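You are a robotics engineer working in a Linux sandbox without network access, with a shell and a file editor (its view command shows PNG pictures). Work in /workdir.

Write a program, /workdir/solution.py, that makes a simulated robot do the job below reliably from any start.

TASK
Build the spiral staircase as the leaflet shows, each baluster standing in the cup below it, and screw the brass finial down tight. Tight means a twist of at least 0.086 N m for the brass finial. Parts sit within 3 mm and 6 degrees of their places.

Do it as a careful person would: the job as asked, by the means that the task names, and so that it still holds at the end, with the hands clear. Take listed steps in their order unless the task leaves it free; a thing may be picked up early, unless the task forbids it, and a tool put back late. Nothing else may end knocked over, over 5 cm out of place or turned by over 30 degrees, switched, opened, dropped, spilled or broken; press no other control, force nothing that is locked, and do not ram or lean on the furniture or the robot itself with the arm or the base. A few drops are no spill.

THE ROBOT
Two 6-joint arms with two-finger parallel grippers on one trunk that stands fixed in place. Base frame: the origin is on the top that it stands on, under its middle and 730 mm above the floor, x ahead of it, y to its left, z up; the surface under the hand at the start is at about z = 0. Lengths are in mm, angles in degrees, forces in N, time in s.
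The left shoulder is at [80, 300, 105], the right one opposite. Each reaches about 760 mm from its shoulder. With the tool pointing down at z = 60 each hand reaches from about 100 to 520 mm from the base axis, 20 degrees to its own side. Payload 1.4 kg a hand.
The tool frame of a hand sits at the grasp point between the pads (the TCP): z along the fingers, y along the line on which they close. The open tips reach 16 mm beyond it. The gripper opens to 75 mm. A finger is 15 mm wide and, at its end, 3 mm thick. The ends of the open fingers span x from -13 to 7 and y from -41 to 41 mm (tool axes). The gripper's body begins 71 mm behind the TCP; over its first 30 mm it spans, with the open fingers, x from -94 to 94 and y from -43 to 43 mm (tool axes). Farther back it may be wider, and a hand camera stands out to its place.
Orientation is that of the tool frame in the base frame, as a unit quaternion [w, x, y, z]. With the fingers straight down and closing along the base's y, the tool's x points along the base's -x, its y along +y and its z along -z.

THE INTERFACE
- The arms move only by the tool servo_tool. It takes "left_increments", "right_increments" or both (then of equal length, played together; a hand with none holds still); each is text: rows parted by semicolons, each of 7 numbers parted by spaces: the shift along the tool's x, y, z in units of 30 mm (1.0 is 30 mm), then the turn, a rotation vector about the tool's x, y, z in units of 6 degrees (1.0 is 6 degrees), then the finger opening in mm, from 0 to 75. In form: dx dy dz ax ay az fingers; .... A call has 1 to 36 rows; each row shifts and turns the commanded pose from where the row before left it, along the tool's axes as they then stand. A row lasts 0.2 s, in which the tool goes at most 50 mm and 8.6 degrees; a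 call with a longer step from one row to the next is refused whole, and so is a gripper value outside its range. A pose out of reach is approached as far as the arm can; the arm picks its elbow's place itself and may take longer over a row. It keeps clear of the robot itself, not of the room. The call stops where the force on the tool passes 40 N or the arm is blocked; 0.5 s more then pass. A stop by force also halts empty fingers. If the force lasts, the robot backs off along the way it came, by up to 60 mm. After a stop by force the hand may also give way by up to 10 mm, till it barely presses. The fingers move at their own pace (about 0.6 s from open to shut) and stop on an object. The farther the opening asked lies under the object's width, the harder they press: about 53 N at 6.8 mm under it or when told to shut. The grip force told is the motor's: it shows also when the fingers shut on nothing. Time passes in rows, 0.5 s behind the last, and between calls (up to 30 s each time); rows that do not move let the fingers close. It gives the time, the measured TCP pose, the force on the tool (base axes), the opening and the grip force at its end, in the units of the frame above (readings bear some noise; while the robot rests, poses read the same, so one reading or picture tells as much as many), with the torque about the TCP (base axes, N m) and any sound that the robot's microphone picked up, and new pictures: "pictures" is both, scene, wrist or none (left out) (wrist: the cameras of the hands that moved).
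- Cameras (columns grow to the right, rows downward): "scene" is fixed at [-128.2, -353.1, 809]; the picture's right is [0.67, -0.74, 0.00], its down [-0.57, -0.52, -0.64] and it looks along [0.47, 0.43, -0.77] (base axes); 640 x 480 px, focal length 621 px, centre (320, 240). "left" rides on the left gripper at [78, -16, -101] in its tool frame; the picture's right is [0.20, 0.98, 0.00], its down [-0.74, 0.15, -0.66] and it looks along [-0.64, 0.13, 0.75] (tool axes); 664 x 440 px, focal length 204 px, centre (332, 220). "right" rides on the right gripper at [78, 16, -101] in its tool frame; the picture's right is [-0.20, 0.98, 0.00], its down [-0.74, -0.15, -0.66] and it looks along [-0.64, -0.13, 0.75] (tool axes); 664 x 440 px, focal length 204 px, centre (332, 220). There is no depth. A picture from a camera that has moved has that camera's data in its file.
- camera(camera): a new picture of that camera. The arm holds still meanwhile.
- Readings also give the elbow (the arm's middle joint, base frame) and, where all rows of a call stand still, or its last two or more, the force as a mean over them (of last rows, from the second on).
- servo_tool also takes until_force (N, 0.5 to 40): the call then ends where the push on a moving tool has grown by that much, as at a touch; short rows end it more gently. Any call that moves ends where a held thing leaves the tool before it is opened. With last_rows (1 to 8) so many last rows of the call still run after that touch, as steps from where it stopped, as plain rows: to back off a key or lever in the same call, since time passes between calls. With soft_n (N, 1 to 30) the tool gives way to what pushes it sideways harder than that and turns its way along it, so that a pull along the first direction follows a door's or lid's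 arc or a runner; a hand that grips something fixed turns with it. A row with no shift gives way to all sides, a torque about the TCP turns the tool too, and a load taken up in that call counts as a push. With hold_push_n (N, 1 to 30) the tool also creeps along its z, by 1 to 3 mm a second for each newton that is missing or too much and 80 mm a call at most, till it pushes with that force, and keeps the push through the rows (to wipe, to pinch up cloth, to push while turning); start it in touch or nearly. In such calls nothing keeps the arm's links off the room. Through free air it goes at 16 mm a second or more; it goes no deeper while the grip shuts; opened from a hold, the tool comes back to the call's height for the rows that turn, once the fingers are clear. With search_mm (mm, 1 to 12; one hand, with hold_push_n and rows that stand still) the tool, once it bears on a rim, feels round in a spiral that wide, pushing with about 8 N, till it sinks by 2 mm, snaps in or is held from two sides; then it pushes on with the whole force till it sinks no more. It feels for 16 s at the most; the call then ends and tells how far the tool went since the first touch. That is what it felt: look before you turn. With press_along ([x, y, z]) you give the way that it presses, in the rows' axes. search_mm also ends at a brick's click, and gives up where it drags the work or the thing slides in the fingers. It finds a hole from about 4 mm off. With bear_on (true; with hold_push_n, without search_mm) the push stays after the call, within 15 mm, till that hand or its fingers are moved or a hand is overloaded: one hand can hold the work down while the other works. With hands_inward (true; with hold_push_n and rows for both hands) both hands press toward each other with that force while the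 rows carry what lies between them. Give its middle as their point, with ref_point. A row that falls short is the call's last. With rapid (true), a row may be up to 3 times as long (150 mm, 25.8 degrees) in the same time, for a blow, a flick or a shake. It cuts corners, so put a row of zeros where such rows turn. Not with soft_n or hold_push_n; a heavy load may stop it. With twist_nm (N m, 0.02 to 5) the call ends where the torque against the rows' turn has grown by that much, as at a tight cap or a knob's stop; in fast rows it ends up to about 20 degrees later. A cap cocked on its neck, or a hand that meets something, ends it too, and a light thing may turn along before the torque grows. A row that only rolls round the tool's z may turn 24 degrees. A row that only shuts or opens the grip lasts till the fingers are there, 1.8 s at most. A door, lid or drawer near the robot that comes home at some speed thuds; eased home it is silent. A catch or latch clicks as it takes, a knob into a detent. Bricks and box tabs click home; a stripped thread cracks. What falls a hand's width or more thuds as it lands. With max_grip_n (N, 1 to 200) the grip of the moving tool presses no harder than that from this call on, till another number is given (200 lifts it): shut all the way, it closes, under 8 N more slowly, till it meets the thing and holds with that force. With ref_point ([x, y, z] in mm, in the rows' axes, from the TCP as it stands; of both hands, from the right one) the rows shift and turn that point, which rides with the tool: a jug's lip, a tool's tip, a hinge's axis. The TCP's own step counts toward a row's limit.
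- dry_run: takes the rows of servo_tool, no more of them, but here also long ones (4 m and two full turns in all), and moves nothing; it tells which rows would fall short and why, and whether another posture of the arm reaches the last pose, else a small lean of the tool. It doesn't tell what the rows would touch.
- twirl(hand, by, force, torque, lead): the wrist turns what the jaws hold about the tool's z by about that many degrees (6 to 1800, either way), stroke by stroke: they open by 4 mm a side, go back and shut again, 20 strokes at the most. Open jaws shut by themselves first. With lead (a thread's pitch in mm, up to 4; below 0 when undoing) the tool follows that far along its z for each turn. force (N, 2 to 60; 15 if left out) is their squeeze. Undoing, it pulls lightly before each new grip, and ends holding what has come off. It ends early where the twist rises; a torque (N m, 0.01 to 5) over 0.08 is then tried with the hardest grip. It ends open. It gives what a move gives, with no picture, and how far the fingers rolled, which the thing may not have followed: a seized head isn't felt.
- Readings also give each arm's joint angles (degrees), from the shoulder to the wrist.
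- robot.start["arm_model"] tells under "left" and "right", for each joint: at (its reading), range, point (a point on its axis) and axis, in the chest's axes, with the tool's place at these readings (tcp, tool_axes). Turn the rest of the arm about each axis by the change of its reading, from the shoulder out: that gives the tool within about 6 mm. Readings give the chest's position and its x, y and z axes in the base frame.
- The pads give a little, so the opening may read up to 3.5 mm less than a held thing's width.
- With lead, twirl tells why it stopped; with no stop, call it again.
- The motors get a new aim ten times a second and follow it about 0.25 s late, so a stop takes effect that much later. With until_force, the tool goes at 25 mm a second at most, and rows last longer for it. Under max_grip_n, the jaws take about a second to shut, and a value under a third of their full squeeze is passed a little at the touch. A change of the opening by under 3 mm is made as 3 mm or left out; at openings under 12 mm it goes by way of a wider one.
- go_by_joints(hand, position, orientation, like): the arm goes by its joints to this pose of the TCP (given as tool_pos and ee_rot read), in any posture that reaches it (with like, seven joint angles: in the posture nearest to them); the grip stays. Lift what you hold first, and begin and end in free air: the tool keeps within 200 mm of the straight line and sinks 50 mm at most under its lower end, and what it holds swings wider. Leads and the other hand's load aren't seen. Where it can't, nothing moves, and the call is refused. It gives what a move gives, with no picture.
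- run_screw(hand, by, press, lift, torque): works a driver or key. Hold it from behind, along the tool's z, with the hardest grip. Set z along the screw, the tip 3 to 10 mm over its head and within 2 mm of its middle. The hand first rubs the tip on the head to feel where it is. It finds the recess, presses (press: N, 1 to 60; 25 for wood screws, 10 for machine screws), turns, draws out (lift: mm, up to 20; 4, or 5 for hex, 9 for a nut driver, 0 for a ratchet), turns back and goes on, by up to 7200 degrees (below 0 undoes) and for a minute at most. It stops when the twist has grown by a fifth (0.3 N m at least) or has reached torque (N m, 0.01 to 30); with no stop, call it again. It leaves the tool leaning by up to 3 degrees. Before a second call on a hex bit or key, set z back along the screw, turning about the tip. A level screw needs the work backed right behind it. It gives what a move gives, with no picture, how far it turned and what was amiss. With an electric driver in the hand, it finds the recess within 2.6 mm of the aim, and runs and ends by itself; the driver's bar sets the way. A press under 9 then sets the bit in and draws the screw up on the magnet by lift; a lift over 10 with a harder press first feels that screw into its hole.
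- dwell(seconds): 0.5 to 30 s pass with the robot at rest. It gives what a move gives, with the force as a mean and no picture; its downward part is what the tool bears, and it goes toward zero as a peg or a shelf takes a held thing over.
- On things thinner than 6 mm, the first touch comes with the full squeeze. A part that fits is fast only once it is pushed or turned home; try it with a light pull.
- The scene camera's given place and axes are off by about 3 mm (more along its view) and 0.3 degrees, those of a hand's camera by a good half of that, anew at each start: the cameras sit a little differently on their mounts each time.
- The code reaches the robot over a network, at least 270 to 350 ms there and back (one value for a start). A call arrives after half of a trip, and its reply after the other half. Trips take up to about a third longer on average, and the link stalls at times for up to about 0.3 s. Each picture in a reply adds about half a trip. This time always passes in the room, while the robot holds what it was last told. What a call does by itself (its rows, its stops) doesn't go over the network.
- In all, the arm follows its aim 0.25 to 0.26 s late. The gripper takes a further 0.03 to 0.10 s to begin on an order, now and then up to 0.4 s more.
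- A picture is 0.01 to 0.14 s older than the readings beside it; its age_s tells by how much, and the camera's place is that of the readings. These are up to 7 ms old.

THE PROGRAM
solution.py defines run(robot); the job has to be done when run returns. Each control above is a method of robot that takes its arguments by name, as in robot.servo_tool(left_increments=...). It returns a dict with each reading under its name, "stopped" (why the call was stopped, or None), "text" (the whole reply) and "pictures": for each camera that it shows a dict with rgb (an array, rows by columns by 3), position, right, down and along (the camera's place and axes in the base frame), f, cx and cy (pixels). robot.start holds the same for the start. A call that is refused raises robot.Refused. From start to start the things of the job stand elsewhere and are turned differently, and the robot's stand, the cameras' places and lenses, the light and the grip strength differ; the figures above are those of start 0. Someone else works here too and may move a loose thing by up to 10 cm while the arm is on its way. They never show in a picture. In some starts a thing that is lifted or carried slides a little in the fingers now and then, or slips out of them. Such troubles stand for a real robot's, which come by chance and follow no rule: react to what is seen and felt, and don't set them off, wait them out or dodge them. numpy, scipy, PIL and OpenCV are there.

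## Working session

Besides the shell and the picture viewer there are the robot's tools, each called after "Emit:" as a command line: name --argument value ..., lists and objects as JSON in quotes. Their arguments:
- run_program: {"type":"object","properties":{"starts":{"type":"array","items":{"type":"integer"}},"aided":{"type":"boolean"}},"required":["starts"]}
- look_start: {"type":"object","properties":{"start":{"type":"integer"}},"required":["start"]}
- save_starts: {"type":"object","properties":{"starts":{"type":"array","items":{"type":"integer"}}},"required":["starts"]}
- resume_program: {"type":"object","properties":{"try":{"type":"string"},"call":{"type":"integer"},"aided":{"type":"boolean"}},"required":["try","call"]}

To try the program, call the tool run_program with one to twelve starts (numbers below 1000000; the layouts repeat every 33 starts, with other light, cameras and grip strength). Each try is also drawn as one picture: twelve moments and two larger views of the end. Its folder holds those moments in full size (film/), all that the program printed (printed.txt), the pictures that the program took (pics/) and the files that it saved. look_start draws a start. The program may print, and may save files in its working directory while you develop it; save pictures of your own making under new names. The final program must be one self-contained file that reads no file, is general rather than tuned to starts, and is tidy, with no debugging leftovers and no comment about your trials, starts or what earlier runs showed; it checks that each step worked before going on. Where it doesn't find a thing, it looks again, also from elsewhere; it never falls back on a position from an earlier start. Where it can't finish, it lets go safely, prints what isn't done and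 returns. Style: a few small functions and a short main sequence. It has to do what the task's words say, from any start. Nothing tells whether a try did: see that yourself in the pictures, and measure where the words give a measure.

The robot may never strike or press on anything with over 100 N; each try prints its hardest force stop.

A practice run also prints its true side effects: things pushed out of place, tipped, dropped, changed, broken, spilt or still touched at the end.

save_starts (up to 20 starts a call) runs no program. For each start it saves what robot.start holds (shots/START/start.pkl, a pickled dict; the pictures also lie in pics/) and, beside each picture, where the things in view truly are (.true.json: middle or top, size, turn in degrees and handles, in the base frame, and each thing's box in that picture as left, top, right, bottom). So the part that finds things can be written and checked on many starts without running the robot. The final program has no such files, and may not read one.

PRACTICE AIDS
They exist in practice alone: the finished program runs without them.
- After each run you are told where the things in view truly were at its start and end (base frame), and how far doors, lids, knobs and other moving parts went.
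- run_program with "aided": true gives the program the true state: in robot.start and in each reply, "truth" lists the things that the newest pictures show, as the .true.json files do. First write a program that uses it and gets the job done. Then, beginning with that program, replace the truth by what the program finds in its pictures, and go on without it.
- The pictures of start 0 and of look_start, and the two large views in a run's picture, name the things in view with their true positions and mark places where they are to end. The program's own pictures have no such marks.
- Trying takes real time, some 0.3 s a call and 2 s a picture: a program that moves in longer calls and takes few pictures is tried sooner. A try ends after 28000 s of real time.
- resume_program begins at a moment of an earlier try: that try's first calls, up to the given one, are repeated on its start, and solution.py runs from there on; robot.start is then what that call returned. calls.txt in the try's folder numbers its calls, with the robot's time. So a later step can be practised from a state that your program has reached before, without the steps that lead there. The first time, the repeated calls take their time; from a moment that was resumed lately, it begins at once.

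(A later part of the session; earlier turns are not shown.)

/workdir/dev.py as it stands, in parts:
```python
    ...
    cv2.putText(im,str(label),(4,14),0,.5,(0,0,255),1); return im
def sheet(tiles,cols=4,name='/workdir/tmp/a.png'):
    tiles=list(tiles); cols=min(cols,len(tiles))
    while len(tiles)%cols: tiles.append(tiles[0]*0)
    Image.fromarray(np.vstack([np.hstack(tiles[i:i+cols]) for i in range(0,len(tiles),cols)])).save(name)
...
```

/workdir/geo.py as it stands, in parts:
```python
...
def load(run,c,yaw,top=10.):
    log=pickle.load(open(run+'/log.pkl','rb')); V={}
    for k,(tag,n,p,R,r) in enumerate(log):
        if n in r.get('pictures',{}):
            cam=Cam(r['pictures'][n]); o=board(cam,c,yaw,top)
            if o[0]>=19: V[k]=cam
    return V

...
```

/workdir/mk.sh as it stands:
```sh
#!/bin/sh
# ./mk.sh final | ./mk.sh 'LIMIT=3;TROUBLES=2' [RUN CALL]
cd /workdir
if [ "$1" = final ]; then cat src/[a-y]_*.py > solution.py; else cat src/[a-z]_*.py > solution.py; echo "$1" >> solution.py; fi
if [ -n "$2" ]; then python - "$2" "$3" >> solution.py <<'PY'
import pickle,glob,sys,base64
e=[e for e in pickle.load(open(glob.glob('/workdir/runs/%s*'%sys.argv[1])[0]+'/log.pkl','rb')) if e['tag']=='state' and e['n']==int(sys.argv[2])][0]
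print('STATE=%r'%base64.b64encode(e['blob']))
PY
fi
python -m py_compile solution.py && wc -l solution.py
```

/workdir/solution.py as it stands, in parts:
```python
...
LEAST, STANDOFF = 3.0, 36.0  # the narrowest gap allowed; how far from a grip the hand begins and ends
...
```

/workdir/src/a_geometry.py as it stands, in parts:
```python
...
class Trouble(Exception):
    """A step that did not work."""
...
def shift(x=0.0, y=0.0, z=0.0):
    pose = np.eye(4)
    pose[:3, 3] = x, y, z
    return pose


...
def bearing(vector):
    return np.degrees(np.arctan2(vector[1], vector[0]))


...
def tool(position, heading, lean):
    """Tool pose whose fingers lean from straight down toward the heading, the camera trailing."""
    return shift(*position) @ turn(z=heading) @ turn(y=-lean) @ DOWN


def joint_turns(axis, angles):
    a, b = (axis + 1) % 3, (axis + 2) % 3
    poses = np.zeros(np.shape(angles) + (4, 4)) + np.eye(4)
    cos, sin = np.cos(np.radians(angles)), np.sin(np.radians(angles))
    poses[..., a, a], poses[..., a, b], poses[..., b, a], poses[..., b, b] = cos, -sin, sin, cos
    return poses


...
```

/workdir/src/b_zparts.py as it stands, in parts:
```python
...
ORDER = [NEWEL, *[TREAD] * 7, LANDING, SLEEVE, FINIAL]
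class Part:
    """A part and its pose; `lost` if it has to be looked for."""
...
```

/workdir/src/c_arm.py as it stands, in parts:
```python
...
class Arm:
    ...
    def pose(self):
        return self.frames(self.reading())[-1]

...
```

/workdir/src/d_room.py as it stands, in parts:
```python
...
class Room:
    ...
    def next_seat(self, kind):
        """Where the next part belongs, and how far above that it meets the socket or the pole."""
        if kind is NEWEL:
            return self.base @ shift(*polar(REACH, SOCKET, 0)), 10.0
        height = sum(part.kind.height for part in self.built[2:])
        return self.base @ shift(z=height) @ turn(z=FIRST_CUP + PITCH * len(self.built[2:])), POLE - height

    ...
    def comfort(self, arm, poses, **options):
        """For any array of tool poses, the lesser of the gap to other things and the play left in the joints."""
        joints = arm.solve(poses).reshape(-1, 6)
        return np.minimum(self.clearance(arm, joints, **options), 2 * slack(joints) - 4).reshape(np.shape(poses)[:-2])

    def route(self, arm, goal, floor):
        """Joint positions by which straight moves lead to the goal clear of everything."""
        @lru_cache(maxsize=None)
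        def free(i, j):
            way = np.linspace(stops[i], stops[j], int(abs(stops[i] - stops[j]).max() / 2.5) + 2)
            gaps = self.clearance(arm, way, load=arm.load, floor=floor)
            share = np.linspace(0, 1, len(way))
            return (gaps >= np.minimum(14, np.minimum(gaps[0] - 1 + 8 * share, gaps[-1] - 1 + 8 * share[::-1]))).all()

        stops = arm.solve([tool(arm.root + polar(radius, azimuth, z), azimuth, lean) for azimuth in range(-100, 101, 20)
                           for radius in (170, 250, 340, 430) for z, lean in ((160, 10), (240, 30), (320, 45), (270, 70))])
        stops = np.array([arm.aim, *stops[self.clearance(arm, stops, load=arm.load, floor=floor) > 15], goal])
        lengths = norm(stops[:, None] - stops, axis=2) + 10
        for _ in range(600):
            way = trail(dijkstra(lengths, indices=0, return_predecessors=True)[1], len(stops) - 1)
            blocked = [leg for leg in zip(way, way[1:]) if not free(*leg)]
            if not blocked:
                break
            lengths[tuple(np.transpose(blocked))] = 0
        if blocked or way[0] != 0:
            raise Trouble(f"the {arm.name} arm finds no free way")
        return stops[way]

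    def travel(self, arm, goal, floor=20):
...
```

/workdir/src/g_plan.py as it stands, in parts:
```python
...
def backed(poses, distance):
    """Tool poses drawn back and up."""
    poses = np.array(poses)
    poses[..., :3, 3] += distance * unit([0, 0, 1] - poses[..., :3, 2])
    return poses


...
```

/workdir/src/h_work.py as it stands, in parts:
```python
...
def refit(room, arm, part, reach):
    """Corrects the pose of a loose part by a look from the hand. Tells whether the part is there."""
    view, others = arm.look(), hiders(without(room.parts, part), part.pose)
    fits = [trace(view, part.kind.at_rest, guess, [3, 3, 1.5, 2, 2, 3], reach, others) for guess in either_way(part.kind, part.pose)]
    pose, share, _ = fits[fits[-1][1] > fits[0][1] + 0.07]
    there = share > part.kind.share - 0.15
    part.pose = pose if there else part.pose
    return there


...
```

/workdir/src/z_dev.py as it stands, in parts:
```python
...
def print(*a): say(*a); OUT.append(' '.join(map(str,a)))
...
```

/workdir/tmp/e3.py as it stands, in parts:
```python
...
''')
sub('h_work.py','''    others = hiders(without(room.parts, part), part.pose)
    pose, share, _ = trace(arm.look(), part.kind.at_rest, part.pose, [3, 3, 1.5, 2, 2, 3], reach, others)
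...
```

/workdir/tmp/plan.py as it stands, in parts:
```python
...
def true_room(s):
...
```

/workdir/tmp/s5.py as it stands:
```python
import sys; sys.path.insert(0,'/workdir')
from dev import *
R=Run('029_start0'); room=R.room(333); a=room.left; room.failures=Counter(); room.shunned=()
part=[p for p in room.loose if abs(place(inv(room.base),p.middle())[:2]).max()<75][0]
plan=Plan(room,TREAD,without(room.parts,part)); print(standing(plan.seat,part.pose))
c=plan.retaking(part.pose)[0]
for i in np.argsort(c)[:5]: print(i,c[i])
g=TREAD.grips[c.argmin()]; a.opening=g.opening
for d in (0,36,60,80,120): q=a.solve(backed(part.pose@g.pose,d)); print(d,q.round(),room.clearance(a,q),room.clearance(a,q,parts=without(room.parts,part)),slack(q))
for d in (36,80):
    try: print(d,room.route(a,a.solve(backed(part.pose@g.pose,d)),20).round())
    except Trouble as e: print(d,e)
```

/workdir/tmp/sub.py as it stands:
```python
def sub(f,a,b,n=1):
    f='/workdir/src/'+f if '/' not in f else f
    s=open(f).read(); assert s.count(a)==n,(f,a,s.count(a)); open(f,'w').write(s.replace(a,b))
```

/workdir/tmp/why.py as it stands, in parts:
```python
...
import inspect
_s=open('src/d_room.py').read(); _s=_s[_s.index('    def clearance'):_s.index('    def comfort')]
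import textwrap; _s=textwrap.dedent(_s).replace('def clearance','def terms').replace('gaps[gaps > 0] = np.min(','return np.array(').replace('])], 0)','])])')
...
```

```bash
cd /workdir; cat > tmp/e4.py <<'E'
import sys,re; sys.path.insert(0,'/workdir/tmp')
from sub import sub
sub('d_room.py','''    def route(self, arm, goal, floor):
        """Joint positions by which straight moves lead to the goal clear of everything."""''','''    def route(self, arm, goal, floor, extra=0):
        """Joint positions by which straight moves lead to the goal clear of everything; if need be, by extra stops near both ends."""''')
sub('d_room.py','''        stops = np.array([arm.aim, *stops[self''','''        stops = np.vstack([stops, *(self.dice.normal(end, 14, (extra, 6)) for end in (arm.aim, goal))])
        stops = np.array([arm.aim, *stops[self''')
sub('d_room.py','''        if blocked or way[0] != 0:
            raise Trouble(f"the {arm.name} arm finds no free way")
        return stops[way]
''','''        if not blocked and way[0] == 0:
            return stops[way]
        if extra:
            raise Trouble(f"the {arm.name} arm finds no free way")
        return self.route(arm, goal, floor, 100)
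''')
E
python tmp/e4.py; time OMP_NUM_THREADS=1 python tmp/s5.py | tail -9 | cut -c1-200; cat tmp/plan.py | cut -c1-220; cat tmp/plan_a.txt tmp/plan_b.txt | cut -c1-230
```

```text
60 [12. 23. 78. 83. 72. 77.] [11.79] [11.79] 5.228829079898475
80 [12. 24. 72. 88. 72. 76.] [-99.] [-99.] 0.2545219341574807
120 [11. 27. 58. 99. 72. 75.] [-99.] [-99.] -10.693159896905541
36 [[-22. -34. 101.  76.  89.   1.]
 [-19. -18.  85.  56.  77.   3.]
 [ 13.  23.  84.  77.  72.  77.]]
80 [[-22. -34. 101.  76.  89.   1.]
 [-21. -22.  82.  73.  89.   2.]
 [ 12.  24.  72.  88.  72.  76.]]
exec(open('dev.py').read())
CEN={'stair tread':(TREAD,(29.5,6.4,36.5)),'stair landing':(LANDING,(29.5,21,36.5)),'pole sleeve':(SLEEVE,(0,0,28)),'newel post':(NEWEL,(0,0,34)),'brass finial':(FINIAL,(0,0,17))}
def alltruth(s):
    T={}
    for f in glob.glob(f'shots/{s}/pics/*.true.json'):
        for t in json.load(open(f))['things']: T[t['name'],tuple(t['centre'])]=t
    return list(T.values())
def true_room(s):
    class R: start=pickle.load(open(f'shots/{s}/start.pkl','rb'))
    room=Room(R); T=alltruth(s); b=[t for t in T if t['name']=='tiled stair base'][0]
    room.built=[Part(BASE,shift(*b['centre'][:2],DECK)@turn(z=b['yaw']))]
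    sl=[t for t in T if 'sleeve' in t['name'] or 'newel' in t['name']]
    x0,y0=(sl[0]['centre'][0],sl[0]['centre'][1]+50*('newel' in sl[0]['name'])) if sl else (242,{6:120,25:320}[s])
    for t in T:
        if t['name'] in CEN:
            k,c=CEN[t['name']]
            if k.round: P=turn(z=t['yaw'] if k is not FINIAL else (s*97)%360)@turn(y=t['tilt'])
            else:
                r=rotation(k.rests[1]); P=turn(*unit(r)*t['tilt']); P=turn(z=t['yaw']-bearing(P[:3,0]))@P
            room.loose.append(Part(k,shift(*t['centre'])@P@shift(*-np.array(c))))
    e=y0-322; room.walls=[[(0,-1,0,y0+345)],[(-1,0,.2,x0+283),(0,-1,0,y0-140),(0,0,1,-275)],[(0,1,0,-(e-15)),(0,0,1,-88),(-1,0,0,x0+160)],[(-1,0,.2,x0+283),(0,1,0,-(e-25))],[(0,1,0,-e),(0,0,1,-20),(-1,0,0,x0-30)],[(0,1,0
    for a in room.arms: a.aim=a.solve(tool(a.root+polar(180,20*a.side*(a.side<0),250),20*a.side*(a.side<0),35))
    return room
def gname(g): return '~'*(g.held is not g)+gname0(g.held)
def gname0(g): return '%s%.0f/%.0f'%('h' if g.width==17.7 else 'e' if g.width==28.4 else 'b' if g.cost else '',bearing(-g.pose[:3,0]) if abs(g.pose[2,2])>.99 else bearing(g.pose[:3,1])-90,np.degrees(np.arctan2(-g.pose[2,
if __name__=='__main__' and len(sys.argv)>1:
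  for s in map(int,sys.argv[1:]):
    room=true_room(s); t0=time.time(); out=[]
    for kind in (NEWEL,*[TREAD]*7,LANDING,SLEEVE,FINIAL):
        parts=[p for p in room.loose if p.kind is kind]; note=''; pick=0
        for i in range(3*bool(parts)):
            plan=Plan(room,kind,room.parts); pick=plan.best_pick(parts)
            if pick: break
            (c,g,pose),arm,part=min([(plan.best_restaging(a,p),a,p) for a in room.arms for p in parts],key=lambda o:o[0][0])
            if not g: break
            note+=' S%s(%s)'%(arm.name[0],gname(g)); part.pose=pose
        if pick:
            part,g=pick; room.loose.remove(part); c,way=plan.way_down(g.held); d=0 if kind.round else way[-1,1]; note+=' %s d%d c%d'%(gname(g),d,c)
            for _ in range(4):
                if d:
                    part.pose=plan.seat@turn(z=d); plan=Plan(room,kind,room.parts); pk=plan.best_pick([part])
                    if not pk: note+='>FAIL'; break
                    g=pk[1]; d=plan.way_down(g,part.pose)[1][-1,1]; note+='>%s d%d'%(gname(g),d)
        elif pick is None: note+=' FAIL %s'%[p.middle()[:2].round() for p in parts]; room.loose.remove(parts[0])
        else: note+=' -'
        room.built.append(Part(kind,room.next_seat(kind)[0])); out.append(kind.name[:2]+note)
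    print(s,round(time.time()-t0),'|'.join(out),flush=True)
0 34 ne 0/40 d0 c0|tr 78/35 d0 c3|tr 78/50 d0 c3|tr 78/50 d0 c3|tr 78/50 d0 c2|tr -102/35 d110 c89>b-65/50 d0|tr Sr(h30/40) -102/35 d75 c66>b-80/58 d0|tr Sr(h-30/20) -102/40 d0 c3|la 90/35 d165 c70>-203/40 d65>-90/35 d0|sl 0/50 d0
2 27 ne ~0/40 d0 c0|tr 78/60 d115 c40>78/20 d0|tr 78/50 d0 c3|tr 78/40 d0 c3|tr 78/35 d0 c2|tr 78/35 d0 c2|tr Sl(78/5) 78/40 d0 c1|tr e-12/40 d35 c102>b-65/58 d0|la -36/40 d0 c0|sl ~0/50 d0 c16|fi b0/60 d0 c27
4 32 ne 0/40 d0 c0|tr 78/35 d0 c4|tr 78/50 d0 c3|tr 78/50 d0 c3|tr 78/50 d0 c2|tr 78/50 d0 c2|tr -102/35 d115 c85>b-65/50 d0|tr Sl(h-150/-0) -102/35 d75 c65>b-80/50 d0|la -63/40 d0 c0|sl 0/50 d0 c16|fi ~b-180/-75 d0 c31
6 49 ne -|tr 78/35 d0 c3|tr 78/50 d0 c3|tr 78/50 d0 c3|tr 78/50 d0 c2|tr Sr(-102/5) 78/60 d0 c4|tr Sr(78/40) -102/35 d85 c66>b-80/58 d0|tr FAIL [array([633., -44.])]|la -90/35 d0 c0|sl -|fi b0/90 d0 c25
8 125 ne 0/40 d0 c0|tr 78/35 d0 c3|tr 78/50 d0 c3|tr 78/35 d0 c3|tr 78/40 d0 c3|tr b-65/50 d0 c29|tr Sr(h15/40) -102/35 d75 c66>b-80/58 d0|tr Sl(h-210/-20) 78/60 d170 c102>b-170/58 d105>-102/35 d0|la -36/40 d0 c0|sl 0/50 d0 c16|fi
10 36 ne ~0/40 d0 c0|tr 78/35 d0 c4|tr 78/50 d0 c3|tr 78/50 d0 c3|tr 78/50 d0 c2|tr 78/60 d0 c4|tr e-192/30 d135 c123>b-80/58 d0|tr 78/35 d185 c105>b-170/58 d120>-102/60 d0|la -63/35 d0 c0|sl 0/50 d0 c16|fi b0/90 d0 c25
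12 63 ne ~0/40 d0 c0|tr 78/40 d60 c44>-102/20 d0|tr 78/35 d30 c41>78/-10 d0|tr 78/50 d30 c42>78/20 d0|tr e-192/40 d25 c69>78/20 d0|tr Sr(78/5) 78/50 d0 c2|tr Sl(78/5) 78/40 d0 c1|tr Sr(h0/40) 78/50 d0 c1|la Sl(90/50) -23/35 d0 c1|
14 44 ne ~0/40 d0 c0|tr 78/35 d0 c3|tr 78/50 d0 c3|tr 78/50 d0 c3|tr 78/40 d0 c3|tr Sr(78/20) 78/60 d0 c4|tr -102/40 d70 c66>b-80/58 d0|tr e-192/40 d120 c70>-102/60 d0|la -63/40 d0 c0|sl 0/50 d0 c16|fi b0/90 d0 c25
16 32 ne 0/40 d0 c0|tr 78/35 d0 c3|tr 78/50 d0 c3|tr 78/50 d0 c3|tr b-65/50 d30 c85>78/50 d0|tr -102/40 d135 c95>b-65/50 d0|tr -102/35 d80 c66>b-80/58 d0|tr e-192/30 d110 c79>-102/40 d0|la -203/40 d60 c35>-90/35 d0|sl 0/50 d0 c16|
18 59 ne 0/20 d0 c1|tr 78/35 d0 c4|tr 78/50 d0 c3|tr 78/35 d190 c125>-102/5 d150>b-80/50 d0|tr Sr(78/35) -102/35 d0 c7|tr Sr(78/60) -102/35 d0 c2|tr Sl(-102/5) -102/35 d0 c2|tr Sr(h30/20) -102/35 d0 c2|la -216/50 d0 c0|sl 0/50 d0 
20 50 ne 0/40 d0 c0|tr 78/35 d0 c4|tr 78/50 d0 c3|tr 78/60 d0 c13|tr -102/50 d125 c123>b-65/50 d40>78/50 d0|tr Sl(-102/5) 78/50 d0 c2|tr -102/40 d70 c85>b-65/58 d0|tr Sr(78/60) -102/35 d60 c65>b-95/58 d0|la Sl(h30/40) -23/50 d0 c0
22 28 ne 0/40 d0 c0|tr 78/35 d0 c3|tr 78/50 d0 c3|tr 78/40 d0 c3|tr 78/50 d0 c2|tr -102/40 d140 c86>b-65/58 d0|tr -102/35 d75 c66>b-80/58 d0|tr -102/35 d0 c2|la -63/40 d0 c0|sl 0/50 d0 c16|fi b0/90 d0 c25
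24 91 ne 0/40 d0 c0|tr 78/35 d0 c3|tr 78/50 d0 c3|tr 78/50 d0 c3|tr 78/50 d0 c2|tr Sl(-102/5) Sl(-102/20) Sl(-102/20) FAIL [array([102., -90.]), array([170.,  40.]), array([247., 346.])]|tr -102/35 d80 c66>b-80/58 d0|tr e-12/40 d3
26 44 ne 0/40 d0 c0|tr -102/35 d0 c3|tr 78/60 d125 c40>78/5 d0|tr 78/40 d0 c3|tr 78/35 d0 c2|tr 78/35 d0 c2|tr e-192/40 d200 c196>-102/40 d115>e-12/20 d35>78/40 d0|tr Sr(h-165/-20) 78/50 d0 c1|la Sl(-90/-25) -90/35 d80 c35>-36/40 
28 54 ne 0/20 d0 c3|tr -102/35 d0 c4|tr 78/35 d130 c58>-102/20 d0|tr 78/60 d125 c88>b-155/50 d0|tr 78/40 d80 c68>b-140/50 d0|tr Sl(78/5) -102/35 d0 c2|tr Sr(78/5) 78/60 d30 c66>b-155/58 d0|tr Sr(h30/40) 78/50 d0 c1|la -216/50 d0 c
30 55 ne -|tr 78/35 d0 c4|tr 78/50 d0 c3|tr 78/50 d0 c3|tr b-65/50 d50 c67>78/50 d0|tr -102/35 d150 c130>b-65/50 d20>78/50 d0|tr Sl(-102/-25) -102/35 d125 c85>b-65/58 d0|tr Sl(78/20) -102/35 d70 c65>b-80/50 d0|la -63/40 d0 c0|sl ~
32 41 ne ~0/40 d0 c0|tr 78/35 d0 c10|tr 78/50 d0 c3|tr 78/50 d0 c3|tr 78/40 d0 c2|tr 78/35 d0 c2|tr Sl(78/20) 78/50 d0 c1|tr FAIL [array([521.,   6.])]|la -203/50 d110 c37>-90/50 d0|sl ~0/50 d0 c16|fi b-180/-60 d0 c30
1 36 ne ~0/30 d0 c1|tr 78/35 d0 c4|tr -102/35 d0 c7|tr 78/50 d200 c78>78/5 d130>-102/20 d0|tr 78/35 d120 c75>b-140/50 d0|tr e-192/30 d50 c81>-102/35 d0|tr Sl(-102/-25) -102/35 d0 c2|tr FAIL [array([154., 241.])]|la -63/40 d195 c11
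3 27 ne ~0/40 d0 c0|tr -102/35 d0 c4|tr 78/40 d0 c3|tr 78/60 d0 c4|tr 78/35 d0 c3|tr e-192/50 d200 c218>-102/60 d100>e-12/20 d45>78/60 d0|tr Sl(78/5) 78/50 d0 c1|tr e-12/40 d30 c102>b-65/58 d0|la -63/35 d0 c1|sl ~0/50 d0 c16|fi b0
5 55 ne ~0/40 d0 c0|tr -102/35 d0 c4|tr 78/35 d0 c6|tr 78/40 d0 c3|tr 78/35 d0 c3|tr Sl(78/5) 78/50 d0 c2|tr e-192/50 d195 c202>-102/40 d110>e-12/30 d30>78/60 d0|tr Sl(h-150/-20) Sl(78/40) Sl(78/40) FAIL [array([130., 520.])]|la F
7 119 ne 0/40 d0 c0|tr 78/35 d0 c4|tr 78/50 d0 c3|tr 78/35 d0 c3|tr -102/35 d125 c149>e-12/20 d35>78/50 d0|tr Sl(-102/-25) 78/60 d0 c4|tr -102/35 d90 c71>b-80/58 d0|tr Sl(78/5) -102/35 d60 c40>-102/60 d0|la -90/35 d0 c0|sl 0/50 d0
9 68 ne ~0/40 d0 c0|tr 78/35 d0 c4|tr 78/50 d0 c3|tr 78/50 d0 c3|tr b-65/50 d45 c88>78/50 d0|tr Sl(-102/-25) 78/50 d0 c2|tr Sl(h-150/-0) -102/35 d90 c85>b-65/58 d0|tr FAIL [array([ 562., -184.])]|la -243/35 d150 c70>-203/40 d75>-9
11 49 ne 0/40 d0 c0|tr 78/35 d0 c3|tr 78/50 d0 c3|tr 78/50 d0 c3|tr 78/50 d0 c2|tr -102/35 d105 c86>b-65/58 d0|tr Sl(78/-10) -102/35 d70 c66>b-95/58 d0|tr FAIL [array([ 595., -166.])]|la -90/35 d0 c0|sl 0/50 d0 c16|fi ~b0/90 d0 c2
13 54 ne 0/40 d0 c0|tr 78/35 d0 c3|tr 78/50 d0 c3|tr 78/50 d0 c3|tr -102/35 d130 c149>e-12/20 d35>78/50 d0|tr Sr(-102/20) 78/60 d0 c4|tr e-192/50 d135 c96>b-80/58 d0|tr Sl(h-150/-20) -102/35 d60 c40>-102/60 d0|la -63/40 d0 c0|sl 0
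15 47 ne 0/40 d0 c0|tr 78/35 d0 c4|tr 78/50 d0 c3|tr 78/50 d0 c3|tr 78/40 d0 c3|tr Sl(78/20) 78/50 d0 c2|tr Sl(-102/20) -102/35 d105 c85>b-65/58 d0|tr e-12/40 d30 c102>b-95/58 d0|la -216/50 d85 c37>-90/50 d0|sl 0/50 d0 c16|fi b0/1
17 38 ne 0/40 d0 c0|tr 78/35 d0 c3|tr 78/50 d0 c3|tr 78/50 d0 c3|tr 78/50 d0 c2|tr 78/50 d0 c2|tr Sr(78/40) -102/35 d95 c85>b-65/58 d0|tr -|la 90/40 d160 c70>-203/40 d75>-90/35 d0|sl 0/50 d0 c16|fi b0/90 d0 c25
19 136 ne 0/40 d0 c0|tr 78/35 d0 c3|tr 78/50 d0 c3|tr -102/40 d160 c161>b-65/50 d60>78/50 d0|tr Sl(78/20) 78/50 d0 c2|tr Sl(-102/5) Sl(-102/20) Sl(-102/20) FAIL [array([364., -36.]), array([ 498., -123.]), array([170., -80.])]|tr 
21 43 ne 0/40 d0 c0|tr 78/35 d0 c4|tr 78/50 d0 c3|tr 78/50 d0 c3|tr b-155/50 d175 c137>b-65/50 d50>78/50 d0|tr e-192/50 d185 c233>-102/50 d80>e-12/20 d20>78/60 d0|tr Sr(e-192/40) -102/35 d105 c85>b-65/58 d0|tr -|la 90/40 d170 c70>
23 46 ne 0/40 d0 c1|tr 78/40 d75 c44>-102/20 d0|tr 78/60 d55 c42>-102/5 d0|tr 78/35 d35 c46>78/5 d0|tr 78/35 d0 c3|tr Sr(-102/20) 78/50 d0 c2|tr Sl(h-150/-20) 78/40 d0 c1|tr FAIL [array([611., -92.])]|la -216/50 d180 c71>-90/50 d1
25 41 ne 0/20 d0 c1|tr -102/35 d0 c3|tr -102/35 d0 c3|tr 78/40 d45 c53>-102/5 d0|tr 78/40 d20 c68>b-155/50 d0|tr 78/50 d0 c2|tr Sr(-102/20) 78/40 d0 c1|tr Sl(h-150/-20) 78/40 d0 c0|la 90/50 d0 c0|sl -|fi b0/90 d0 c25
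27 106 ne ~0/40 d0 c0|tr 78/35 d0 c4|tr 78/40 d0 c3|tr 78/40 d0 c3|tr 78/35 d0 c2|tr 78/35 d0 c2|tr Sl(-102/-10) Sl(78/40) Sl(78/40) FAIL [array([170., 520.]), array([290.,  84.])]|tr -102/40 d65 c66>b-65/58 d0|la -63/40 d0 c0|sl 
29 32 ne 0/40 d0 c0|tr 78/35 d0 c3|tr 78/50 d0 c3|tr 78/35 d0 c3|tr 78/40 d0 c3|tr Sl(78/5) 78/60 d0 c5|tr b-80/50 d0 c17|tr -102/35 d55 c40>-102/50 d0|la -203/50 d70 c35>-90/35 d0|sl 0/50 d0 c16|fi b0/105 d0 c25
31 37 ne 0/40 d0 c0|tr 78/35 d0 c4|tr 78/50 d0 c3|tr 78/40 d0 c3|tr 78/50 d0 c2|tr Sl(-102/5) 78/50 d0 c2|tr Sl(h-150/-20) -102/35 d105 c85>b-65/58 d0|tr Sr(h0/40) -102/35 d70 c65>b-80/50 d0|la -63/40 d0 c0|sl 0/50 d0 c16|fi b-180
real	0m3.410s
user	0m3.116s
sys	0m0.288s
```

```bash
cd /workdir
./mk.sh 'LIMIT=99;TROUBLES=4' 029_start26 574
```

```text
1889 solution.py
```

Emit:
resume_program --try "029_start26" --call 574 --aided true

```text
start 26: the program ran to its end; ended at 1561 s after 4 calls; force stops 0; side effects: none; picture: runs/032_start26/film.png
truly, at the start (base frame, mm): tiled stair base middle [304.0, 113.0, 109.0], turned -167.0 degrees; stair tread middle [220.0, -32.0, 42.0], turned -90.0 degrees; stair tread middle [153.0, -132.0, 36.0], turned 105.0 degrees; stair tread middle [102.0, 5.0, 35.0], turned 130.0 degrees; stair tread middle [303.0, -116.0, 42.0], turned -99.0 degrees; stair tread middle [404.0, -32.0, 42.0], turned -90.0 degrees; stair tread middle [424.0, -140.0, 41.0], turned 13.0 degrees; stair tread middle [399.0, 297.0, 35.0], turned -104.0 degrees; stair landing middle [66.0, 143.0, 33.0], turned 88.0 degrees; pole sleeve middle [192.0, 120.0, 33.0], turned -90.0 degrees; newel post middle [192.0, 70.0, 39.0], turned -90.0 degrees; brass finial middle [221.0, 364.0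, 9.0], turned 67.0 degrees; glazed side panel middle [383.0, -294.0, 45.0], turned -90.0 degrees; glazed side panel middle [421.0, -294.0, 45.0], turned -90.0 degrees; glazed roof panel middle [302.0, -282.0, 9.0], turned -90.0 degrees; staircase leaflet middle [570.0, 193.0, 133.0], turned -91.0 degrees
truly, at the end (base frame, mm): tiled stair base middle [304.0, 113.0, 109.0], turned -167.0 degrees; stair tread middle [281.0, 93.0, 100.0], turned -151.0 degrees; stair tread middle [310.0, 82.0, 135.0], turned -91.0 degrees; stair tread middle [324.0, 89.0, 152.0], turned -62.0 degrees; stair tread middle [294.0, 84.0, 117.0], turned -121.0 degrees; stair tread middle [274.0, 107.0, 84.0], turned 179.0 degrees; stair tread middle [284.0, 136.0, 50.0], turned 118.0 degrees; stair tread middle [275.0, 122.0, 67.0], turned 148.0 degrees; stair landing middle [341.0, 115.0, 169.0], turned -32.0 degrees; pole sleeve middle [304.0, 113.0, 179.0], turned -100.0 degrees; newel post middle [310.0, 174.0, 48.0], turned -79.0 degrees; brass finial middle [221.0, 364.0, 9.0], turned 67.0 degrees; glazed roof panel middle [210.0, -282.0, 9.0], turned -90.0 degrees; cactus house footing middle [270.0, -490.0, 56.0], turned -90.0 degrees; glazed roof panel middle [302.0, -282.0, 9.0], turned -90.0 degrees; glazed side panel middle [383.0, -294.0, 45.0], turned -90.0 degrees
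built 10 real 6 troubles 0 ['1] > fits[0][1] + 0.07]\n                     ~~~~^^^^^^^^^^^^^^^^^^^^^^^^^^^^^^^^^\nTypeError: list indices must be integers or slices, not numpy.bool\n']
```

```bash
cd /workdir; python - <<'E'
import sys; sys.path.insert(0,'/workdir/tmp')
from sub import sub
sub('h_work.py','fits[fits[-1][1] > fits[0][1] + 0.07]','fits[-1] if fits[-1][1] > fits[0][1] + 0.07 else fits[0]')
E
grep -n 'fits\[-1\]' src/h_work.py | cut -c1-150; ./mk.sh 'LIMIT=99;TROUBLES=4' 029_start26 574
```

```text
27:    pose, share, _ = fits[-1] if fits[-1][1] > fits[0][1] + 0.07 else fits[0]
1889 solution.py
```

Emit:
resume_program --try "029_start26" --call 574 --aided true

```text
start 26: the program ran to its end; ended at 2678 s after 391 calls; force stops 0; side effects: none; picture: runs/033_start26/film.png
truly, at the start (base frame, mm): tiled stair base middle [304.0, 113.0, 109.0], turned -167.0 degrees; stair tread middle [220.0, -32.0, 42.0], turned -90.0 degrees; stair tread middle [153.0, -132.0, 36.0], turned 105.0 degrees; stair tread middle [102.0, 5.0, 35.0], turned 130.0 degrees; stair tread middle [303.0, -116.0, 42.0], turned -99.0 degrees; stair tread middle [404.0, -32.0, 42.0], turned -90.0 degrees; stair tread middle [424.0, -140.0, 41.0], turned 13.0 degrees; stair tread middle [399.0, 297.0, 35.0], turned -104.0 degrees; stair landing middle [66.0, 143.0, 33.0], turned 88.0 degrees; pole sleeve middle [192.0, 120.0, 33.0], turned -90.0 degrees; newel post middle [192.0, 70.0, 39.0], turned -90.0 degrees; brass finial middle [221.0, 364.0, 9.0], turned 67.0 degrees; glazed side panel middle [383.0, -294.0, 45.0], turned -90.0 degrees; glazed side panel middle [421.0, -294.0, 45.0], turned -90.0 degrees; glazed roof panel middle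 [302.0, -282.0, 9.0], turned -90.0 degrees; staircase leaflet middle [570.0, 193.0, 133.0], turned -91.0 degrees
truly, at the end (base frame, mm): tiled stair base middle [307.0, 108.0, 109.0], turned -165.0 degrees; stair tread middle [312.0, 78.0, 135.0], turned -94.0 degrees; stair tread middle [326.0, 84.0, 152.0], turned -64.0 degrees; stair tread middle [297.0, 79.0, 118.0], turned -123.0 degrees; stair landing middle [343.0, 108.0, 169.0], turned -35.0 degrees; pole sleeve middle [307.0, 108.0, 178.0], turned -107.0 degrees; brass finial middle [307.0, 108.0, 223.0], turned 6.0 degrees; glazed roof panel middle [210.0, -282.0, 9.0], turned -90.0 degrees; cactus house footing middle [270.0, -490.0, 56.0], turned -90.0 degrees; glazed roof panel middle [302.0, -282.0, 9.0], turned -90.0 degrees; glazed side panel middle [383.0, -294.0, 45.0], turned -90.0 degrees; glazed side panel middle [421.0, -294.0, 45.0], turned -90.0 degrees; crested ridge middle [395.0, -490.0, 21.0], turned -90.0 degrees; staircase leaflet middle [570.0, 193.0, 133.0], turned -91.0 degrees; blue cactus planter middle [193.0, -631.0, 17.0], turned -87.0 degrees; door gable middle [385.0, -654.0, 74.0], turned 0.0 degrees
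built 11 real 2179 troubles 1 ['Trouble: the finial lies the other way round.']
```

```bash
cd /workdir; grep -v -E 'steady right' runs/033_start26/log.txt | sed 's/  */ /g; s/\[ /[/g; s/ \]/]/g' | awk '/stroke/{printf "%s ", $5 substr($6,4); next} {print}' | cut -c1-200
```

```text
 574 1551 STEP 11 finial cpu 1 mem 102
 574 1551 take left finial@[243. 367. 4.] ~b-180/-75 False
 578 1560 refit True finial [228.9 366.6 9.1] y174 T[221 364 9] y67 t93 lag[-0.1 -0.1 -0.5] Lf0.64 Lf0.75
 578 1560 Trouble: the finial lies the other way round.
 578 1560 steady left
 579 1562 steady right
 580 1563 STEP 11 finial cpu 1 mem 109
 580 1563 take left finial@[213. 370. 13.] b0/90 False
 584 1570 refit True finial [228.2 366.6 7.1] y176 T[221 364 9] y67 t93 lag[0.6 0.2 -0.9] Lf0.70 Lf0.60
 586 1574 refit True finial [228. 367.6 7.3] y171 T[221 364 9] y67 t93 lag[0.5 0.1 -0.5] Lf0.84 Lf0.55
 588 1579 refit True finial [228.4 367.6 5.9] y-18 T[221 364 9] y67 t93 lag[-0.2 0.2 -0.3] Lf0.78 Lf0.62
 595 1602 took hand[2.6 0.1 3.8][-1.1 1.4 0.] w16.6 Lf0.72
 595 1602 STEP 11 finial cpu 2 mem 111
 595 1602 thread -90.0
 599 1615 sight [-0.5 -2. 23.7] a-90.0 hand[2.7 0.1 3.7][-0.3 0.9 -0.1] w16.6 lag[0. 0.5 -0.] Lf0.83 Ls0.96 base [312.5 115.3] T[304 113 109] y-167 t0
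 603 1626 sight [0.4 -0.7 16.9] a-90.1 hand[2.7 -0. 3.7][-0.3 0.5 -0.] w16.6 lag[0. 0. -0.1] Lf0.84 Ls0.96 base [311.4 115.6] T[304 113 109] y-167 t0
 605 1632 sight [-0.7 -0.7 12.2] a-90.2 hand[2.8 -0.2 3.5][-0.8 0.4 -0.1] w16.6 lag[0.6 -0.1 8.8] Lf0.70 Ls0.90 base [311.3 115.6] T[304 113 109] y-167 t0
 607 1637 sight [0.4 -0.1 22.1] a-90.1 hand[2.7 0. 3.7][-0.2 1. -0.] w16.6 lag[-0.5 -0.3 1.2] Lf0.83 Ls0.95 base [310.8 115.6] T[304 113 109] y-167 t0
 609 1641 sight [-2.7 -2.7 16.] a-90.0 hand[2.7 -0.3 3.8][-0.9 0.4 -0.] w16.6 lag[-0.5 -0.6 0.6] Lf0.83 Ls0.90 base [311.2 116.3] T[304 113 109] y-167 t0
 611 1645 sight [1. -1.9 17.3] a-90.4 hand[2.8 -0.4 3.6][-0.7 1.6 -0.1] w16.6 lag[-0.1 -0.3 0.] Lf0.75 Ls0.77 base [310.6 115.7] T[304 113 109] y-167 t0
 613 1652 sight [-0. -0. 5.9] a-89.9 hand[-0.6 -1.3 0.5][-1.5 2. -0.9] w16.6 lag[1.3 -0.5 4.6] Lf0.71 Ls0.93 base [310.7 115.9] T[304 113 109] y-167 t0
 616 1658 accept True [0.3 0.1 2.8] [-3.4 -3.3 -87.9] finial [310.5 118.9 225.9] y-58 T[304 113 229] y100 t0 Lf0.86 Ls0.91
 616 1658 STEP 12 cpu 3 mem 121
 616 1658 tighten 
 624 1680 axis gap 5.2 finial [313. 114.1 223.] y30 T[304 113 229] y100 t0 T[304 113 109] y-167 t0 Lf0.76 Ls1.00 Lf0.79 Ls0.91
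False[0.4 False[-1.4 False[-0.1 False[-1.2 False[-1.1 False[-1.3  662 1793 axis gap 4.7 finial [311. 111.5 223.] y30 T[303 109 228] y-154 t0 T[303 109 109] y-165 t0 Lf0.72 Ls0.98 Lf0.81 Ls0.93
False[-0.1 False[0.9 False[0.2 False[0.7 False[0.7 False[1.  700 1905 axis gap 4.2 finial [313.1 109.2 223.] y30 T[304 108 227] y-63 t0 T[304 108 109] y-165 t0 Lf0.71 Ls0.98 Lf0.82 Ls1.00
False[0.3 False[-0.5 False[-0.7 False[-0.6 False[-0.2 False[0.2  738 2015 axis gap 3.6 finial [313.4 108.5 223.] y30 T[304 108 227] y26 t0 T[304 108 109] y-165 t0 Lf0.66 Ls0.89 Lf0.76 Ls1.00
False[-0.8 False[-0.6 False[-0.3 False[-0.3 False[1.1 False[-1.5  776 2129 axis gap 3.3 finial [315. 108.6 223.] y30 T[305 108 226] y119 t0 T[305 108 109] y-165 t0 Lf0.68 Ls0.93 Lf0.79 Ls0.93
False[-1.1 False[-1.3 False[-0.9 False[-1.1 False[-0.9 False[-1.3  815 2242 axis gap 2.1 finial [315. 109.6 223.] y30 T[306 108 225] y-143 t0 T[306 108 109] y-165 t0 Lf0.81 Ls0.98 Lf0.81 Ls0.96
False[-1. False[-0.8 False[-0.7 False[-0.8 False[-1.2 False[-0.3  854 2356 axis gap 0.8 finial [314.9 109.6 223.] y30 T[306 108 224] y-55 t0 T[306 108 109] y-165 t0 Lf0.64 Ls0.95 Lf0.81 Ls0.93
False[-0.5 False[-0.7 False[-0.1 False[-0.9 False[-0.1 False[-1.  892 2467 axis gap 0.3 finial [315. 110.4 223.] y30 T[307 107 224] y43 t0 T[307 107 109] y-165 t0 Lf0.76 Ls0.95 Lf0.77 Ls1.00
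False[-0.3 False[0. False[0.6 False[0. False[-0.5 False[-0.3  931 2583 axis gap -0.1 finial [315.9 109.5 223.] y30 T[307 107 223] y165 t0 T[307 107 109] y-165 t0 Lf0.62 Ls0.98 Lf0.79 Ls0.96
False[-0.3 False[-0.2 False[1.6  950 2639 !! servo_tool stopped in row 5 (left hand): the torque grew by the amount asked; the commanded pose is n {}
True[0.  955 2649 !! servo_tool stopped in row 5 (left hand): the torque grew by the amount asked; the commanded pose is n {}
True[0.8  965 2678 axis gap -0.9 finial [315.4 110.8 223.] y30 T[307 108 223] y6 t0 T[307 108 109] y-165 t0 Lf0.74 Ls0.93 Lf0.77 Ls0.93
```

View /workdir/runs/033_start26/film.png

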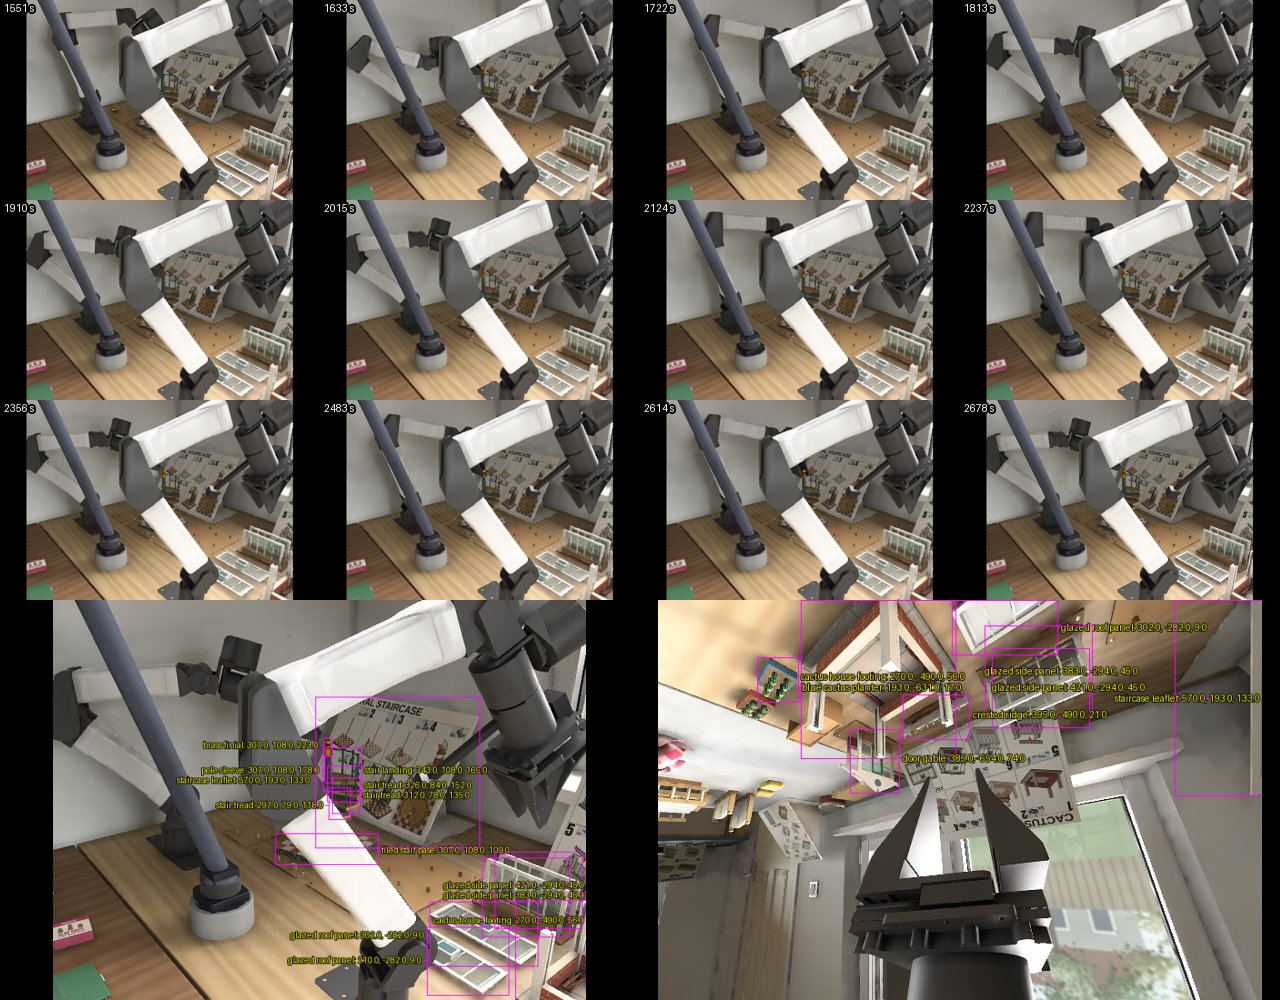

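```bash
cd /workdir; grep stroke runs/033_start26/log.txt | sed -n '1,3p;30,31p' | cut -c1-100; sed -n 50,64p runs/033_start26/calls.txt | cut -c1-60 | tr '\n' ';'; tail -40 runs/033_start26/calls.txt | head -14 | tr '\n' ';'; cat > tmp/s6.py <<'E'
import sys; sys.argv=sys.argv[:1]
exec(open('tmp/plan.py').read())
for s in (26,0,1,3,5,7,12,18,23,25,28,32,6):
    room=true_room(s); room.loose=[]
    for k in ORDER: room.built.append(Part(k,room.next_seat(k)[0]))
    left,centre=room.left,room.built[-1].pose[:3,3]; res=[]
    for lean in (45,55,65,75,85,95):
        W=tool((0,0,13),0,lean)@shift(z=-7); A=np.arange(120,-121,-6)
        poses=shift(*centre)@joint_turns(2,bearing(centre-left.root)+A)@W
        c=room.comfort(left,poses,opening=34,parts=room.built[:-1])>LEAST
        c2=c&(room.comfort(left,backed(poses,STANDOFF),opening=34,parts=room.built[:-1])>LEAST)
        f=lambda c:max((A[r][c[r]] for r in np.split(np.arange(len(A)),np.flatnonzero(~c))),key=len)
        r,r2=f(c),f(c2); res.append('%d:%s/%d'%(lean,'%d..%d'%(r[0],r[-1]) if len(r) else '-',6*len(r2)-6))
    print(s,centre[:2].round(),' '.join(res))
E
OMP_NUM_THREADS=1 python tmp/s6.py | cut -c1-200
```

```text
 629  1695    stroke 8 False lag[ 0.4 -1.8 -1. ]
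 634  1709    stroke 8 False lag[-1.4 -1.  -1.1]
 639  1723    stroke 8 False lag[-0.1 -1.8 -2. ]
 807  2215    stroke 8 False lag[-1.3  1.6 -0.8]
 821  2259    stroke 8 False lag[-1.  -0.6 -0.2]
50 109.9 s go_by_joints;51 114.9 s servo_tool;52 115.2 s camera;53 116.8 s go_by_joints;54 121.8 s servo_tool;55 122.1 s camera;56 123.6 s go_by_joints;57 130.4 s servo_tool;58 130.7 s camera;59 132.3 s go_by_joints;60 139.1 s servo_tool;61 139.4 s camera;62 140.8 s go_by_joints;63 146.2 s servo_tool;64 147.4 s go_by_joints;926 2566.0 s go_by_joints;927 2573.4 s servo_tool;928 2577.0 s servo_tool;929 2577.3 s camera;930 2582.7 s servo_tool;931 2583.0 s camera;932 2587.5 s servo_tool;933 2590.9 s servo_tool;934 2592.5 s servo_tool;935 2595.1 s servo_tool;936 2599.3 s servo_tool;937 2600.6 s servo_tool;938 2605.6 s servo_tool;939 2607.0 s servo_tool;26 [304. 113.] 45:60..-60/96 55:60..-60/108 65:60..-60/54 75:0..-60/48 85:-6..-54/42 95:-6..-42/36
0 [373. 125.] 45:60..-60/108 55:66..-66/108 65:66..-66/120 75:60..-60/108 85:54..-54/66 95:48..30/18
1 [376. 416.] 45:60..-60/108 55:60..-60/108 65:60..-60/108 75:60..-60/108 85:54..-54/96 95:-24..-48/18
3 [386. 533.] 45:60..-60/108 55:66..-66/108 65:66..-66/120 75:66..-66/120 85:60..-60/108 95:54..-24/72
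5 [400. 507.] 45:60..-60/108 55:66..-66/108 65:66..-66/120 75:66..-66/120 85:60..-60/108 95:54..-36/84
7 [396. 115.] 45:60..-60/108 55:66..-66/108 65:66..-66/120 75:66..-66/120 85:60..-60/108 95:54..18/30
12 [407. 122.] 45:60..-60/108 55:66..-66/108 65:66..-66/120 75:66..-66/120 85:60..-60/108 95:54..-54/96
18 [402. 122.] 45:60..-60/108 55:66..-66/108 65:66..-66/120 75:66..-66/120 85:60..-60/108 95:-/-6
23 [405. 135.] 45:60..-60/108 55:66..-66/108 65:66..-66/120 75:66..-66/120 85:60..-60/108 95:54..-54/96
25 [357. 325.] 45:60..-60/96 55:60..-60/108 65:60..-60/108 75:54..-54/96 85:48..-48/84 95:42..-42/72
28 [418. 139.] 45:60..-60/108 55:66..-66/108 65:66..-66/120 75:66..-66/120 85:60..-60/108 95:18..-54/66
32 [398. 315.] 45:60..-60/108 55:60..-60/108 65:60..-60/108 75:60..-60/108 85:54..-54/96 95:48..-12/54
6 [366. 136.] 45:60..-60/108 55:66..-66/108 65:60..-60/108 75:60..-60/108 85:54..-54/54 95:48..24/12
```

```bash
cd /workdir; python - <<'E'
import pickle
L=pickle.load(open('runs/033_start26/log.pkl','rb')); last=None
for e in L:
    if e['tag']=='view':
        T=sorted([t for t in e['truth'] if t['centre'][2]>45 and 'finial' not in t['name']],key=lambda t:t['centre'][2])
        s=' '.join('%s%d:%d/%d'%(t['name'].split()[-1][0],t['centre'][2],t['yaw'],t['tilt']) for t in T)
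        if s!=last and e['n'][0]>600: print(e['n'][0],s)
        last=s
E
```

```text
603 b109:-167/0 t117:-121/2 t134:-91/2 t152:-62/2 l169:-32/2 s179:-100/1
660 t100:-149/2 b109:-165/0 t117:-119/2 t134:-89/2 t152:-60/2 l169:-30/2 s179:-98/0
662 b109:-165/0 t117:-119/2 t134:-89/2 t152:-60/2 l169:-30/2 s179:-98/0
698 t100:-148/2 b109:-165/0 t117:-119/2 t134:-89/2 t152:-59/2 l169:-29/2 s179:-97/1
700 b109:-165/0 t117:-119/2 t134:-89/2 t152:-59/2 l169:-29/2 s179:-97/1
736 t100:-148/2 b109:-165/0 t117:-118/2 t134:-89/2 t152:-59/2 l169:-29/2 s179:-97/1
738 b109:-165/0 t117:-118/2 t134:-89/2 t152:-59/2 l169:-29/2 s179:-97/1
774 t101:-148/2 b109:-165/0 t118:-119/2 t135:-89/2 t152:-59/2 l169:-29/2 s179:-97/1
776 b109:-165/0 t118:-119/2 t135:-89/2 t152:-59/2 l169:-29/2 s179:-97/1
813 t101:-148/2 b109:-165/0 t118:-118/2 t135:-89/2 t152:-59/2 l169:-29/2 s179:-97/1
815 b109:-165/0 t118:-118/2 t135:-89/2 t152:-59/2 l169:-29/2 s179:-97/1
852 t101:-148/2 b109:-165/0 t118:-118/2 t135:-89/2 t152:-59/2 l169:-29/2 s179:-96/1
854 b109:-165/0 t118:-118/2 t135:-89/2 t152:-59/2 l169:-29/2 s179:-96/1
890 t101:-149/1 b109:-165/0 t118:-119/2 t135:-89/2 t152:-59/2 l169:-29/2 s179:-98/0
892 b109:-165/0 t118:-119/2 t135:-89/2 t152:-59/2 l169:-29/2 s179:-98/0
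929 t101:-150/0 b109:-165/0 t118:-121/1 t135:-91/1 t152:-61/1 l169:-32/1 s178:-102/0
931 b109:-165/0 t118:-121/1 t135:-91/1 t152:-61/1 l169:-32/1 s178:-102/0
963 t101:-152/0 b109:-165/0 t118:-123/0 t135:-94/0 t152:-64/0 l169:-35/0 s178:-107/0
965 b109:-165/0 t118:-123/0 t135:-94/0 t152:-64/0 l169:-35/0 s178:-107/0
```

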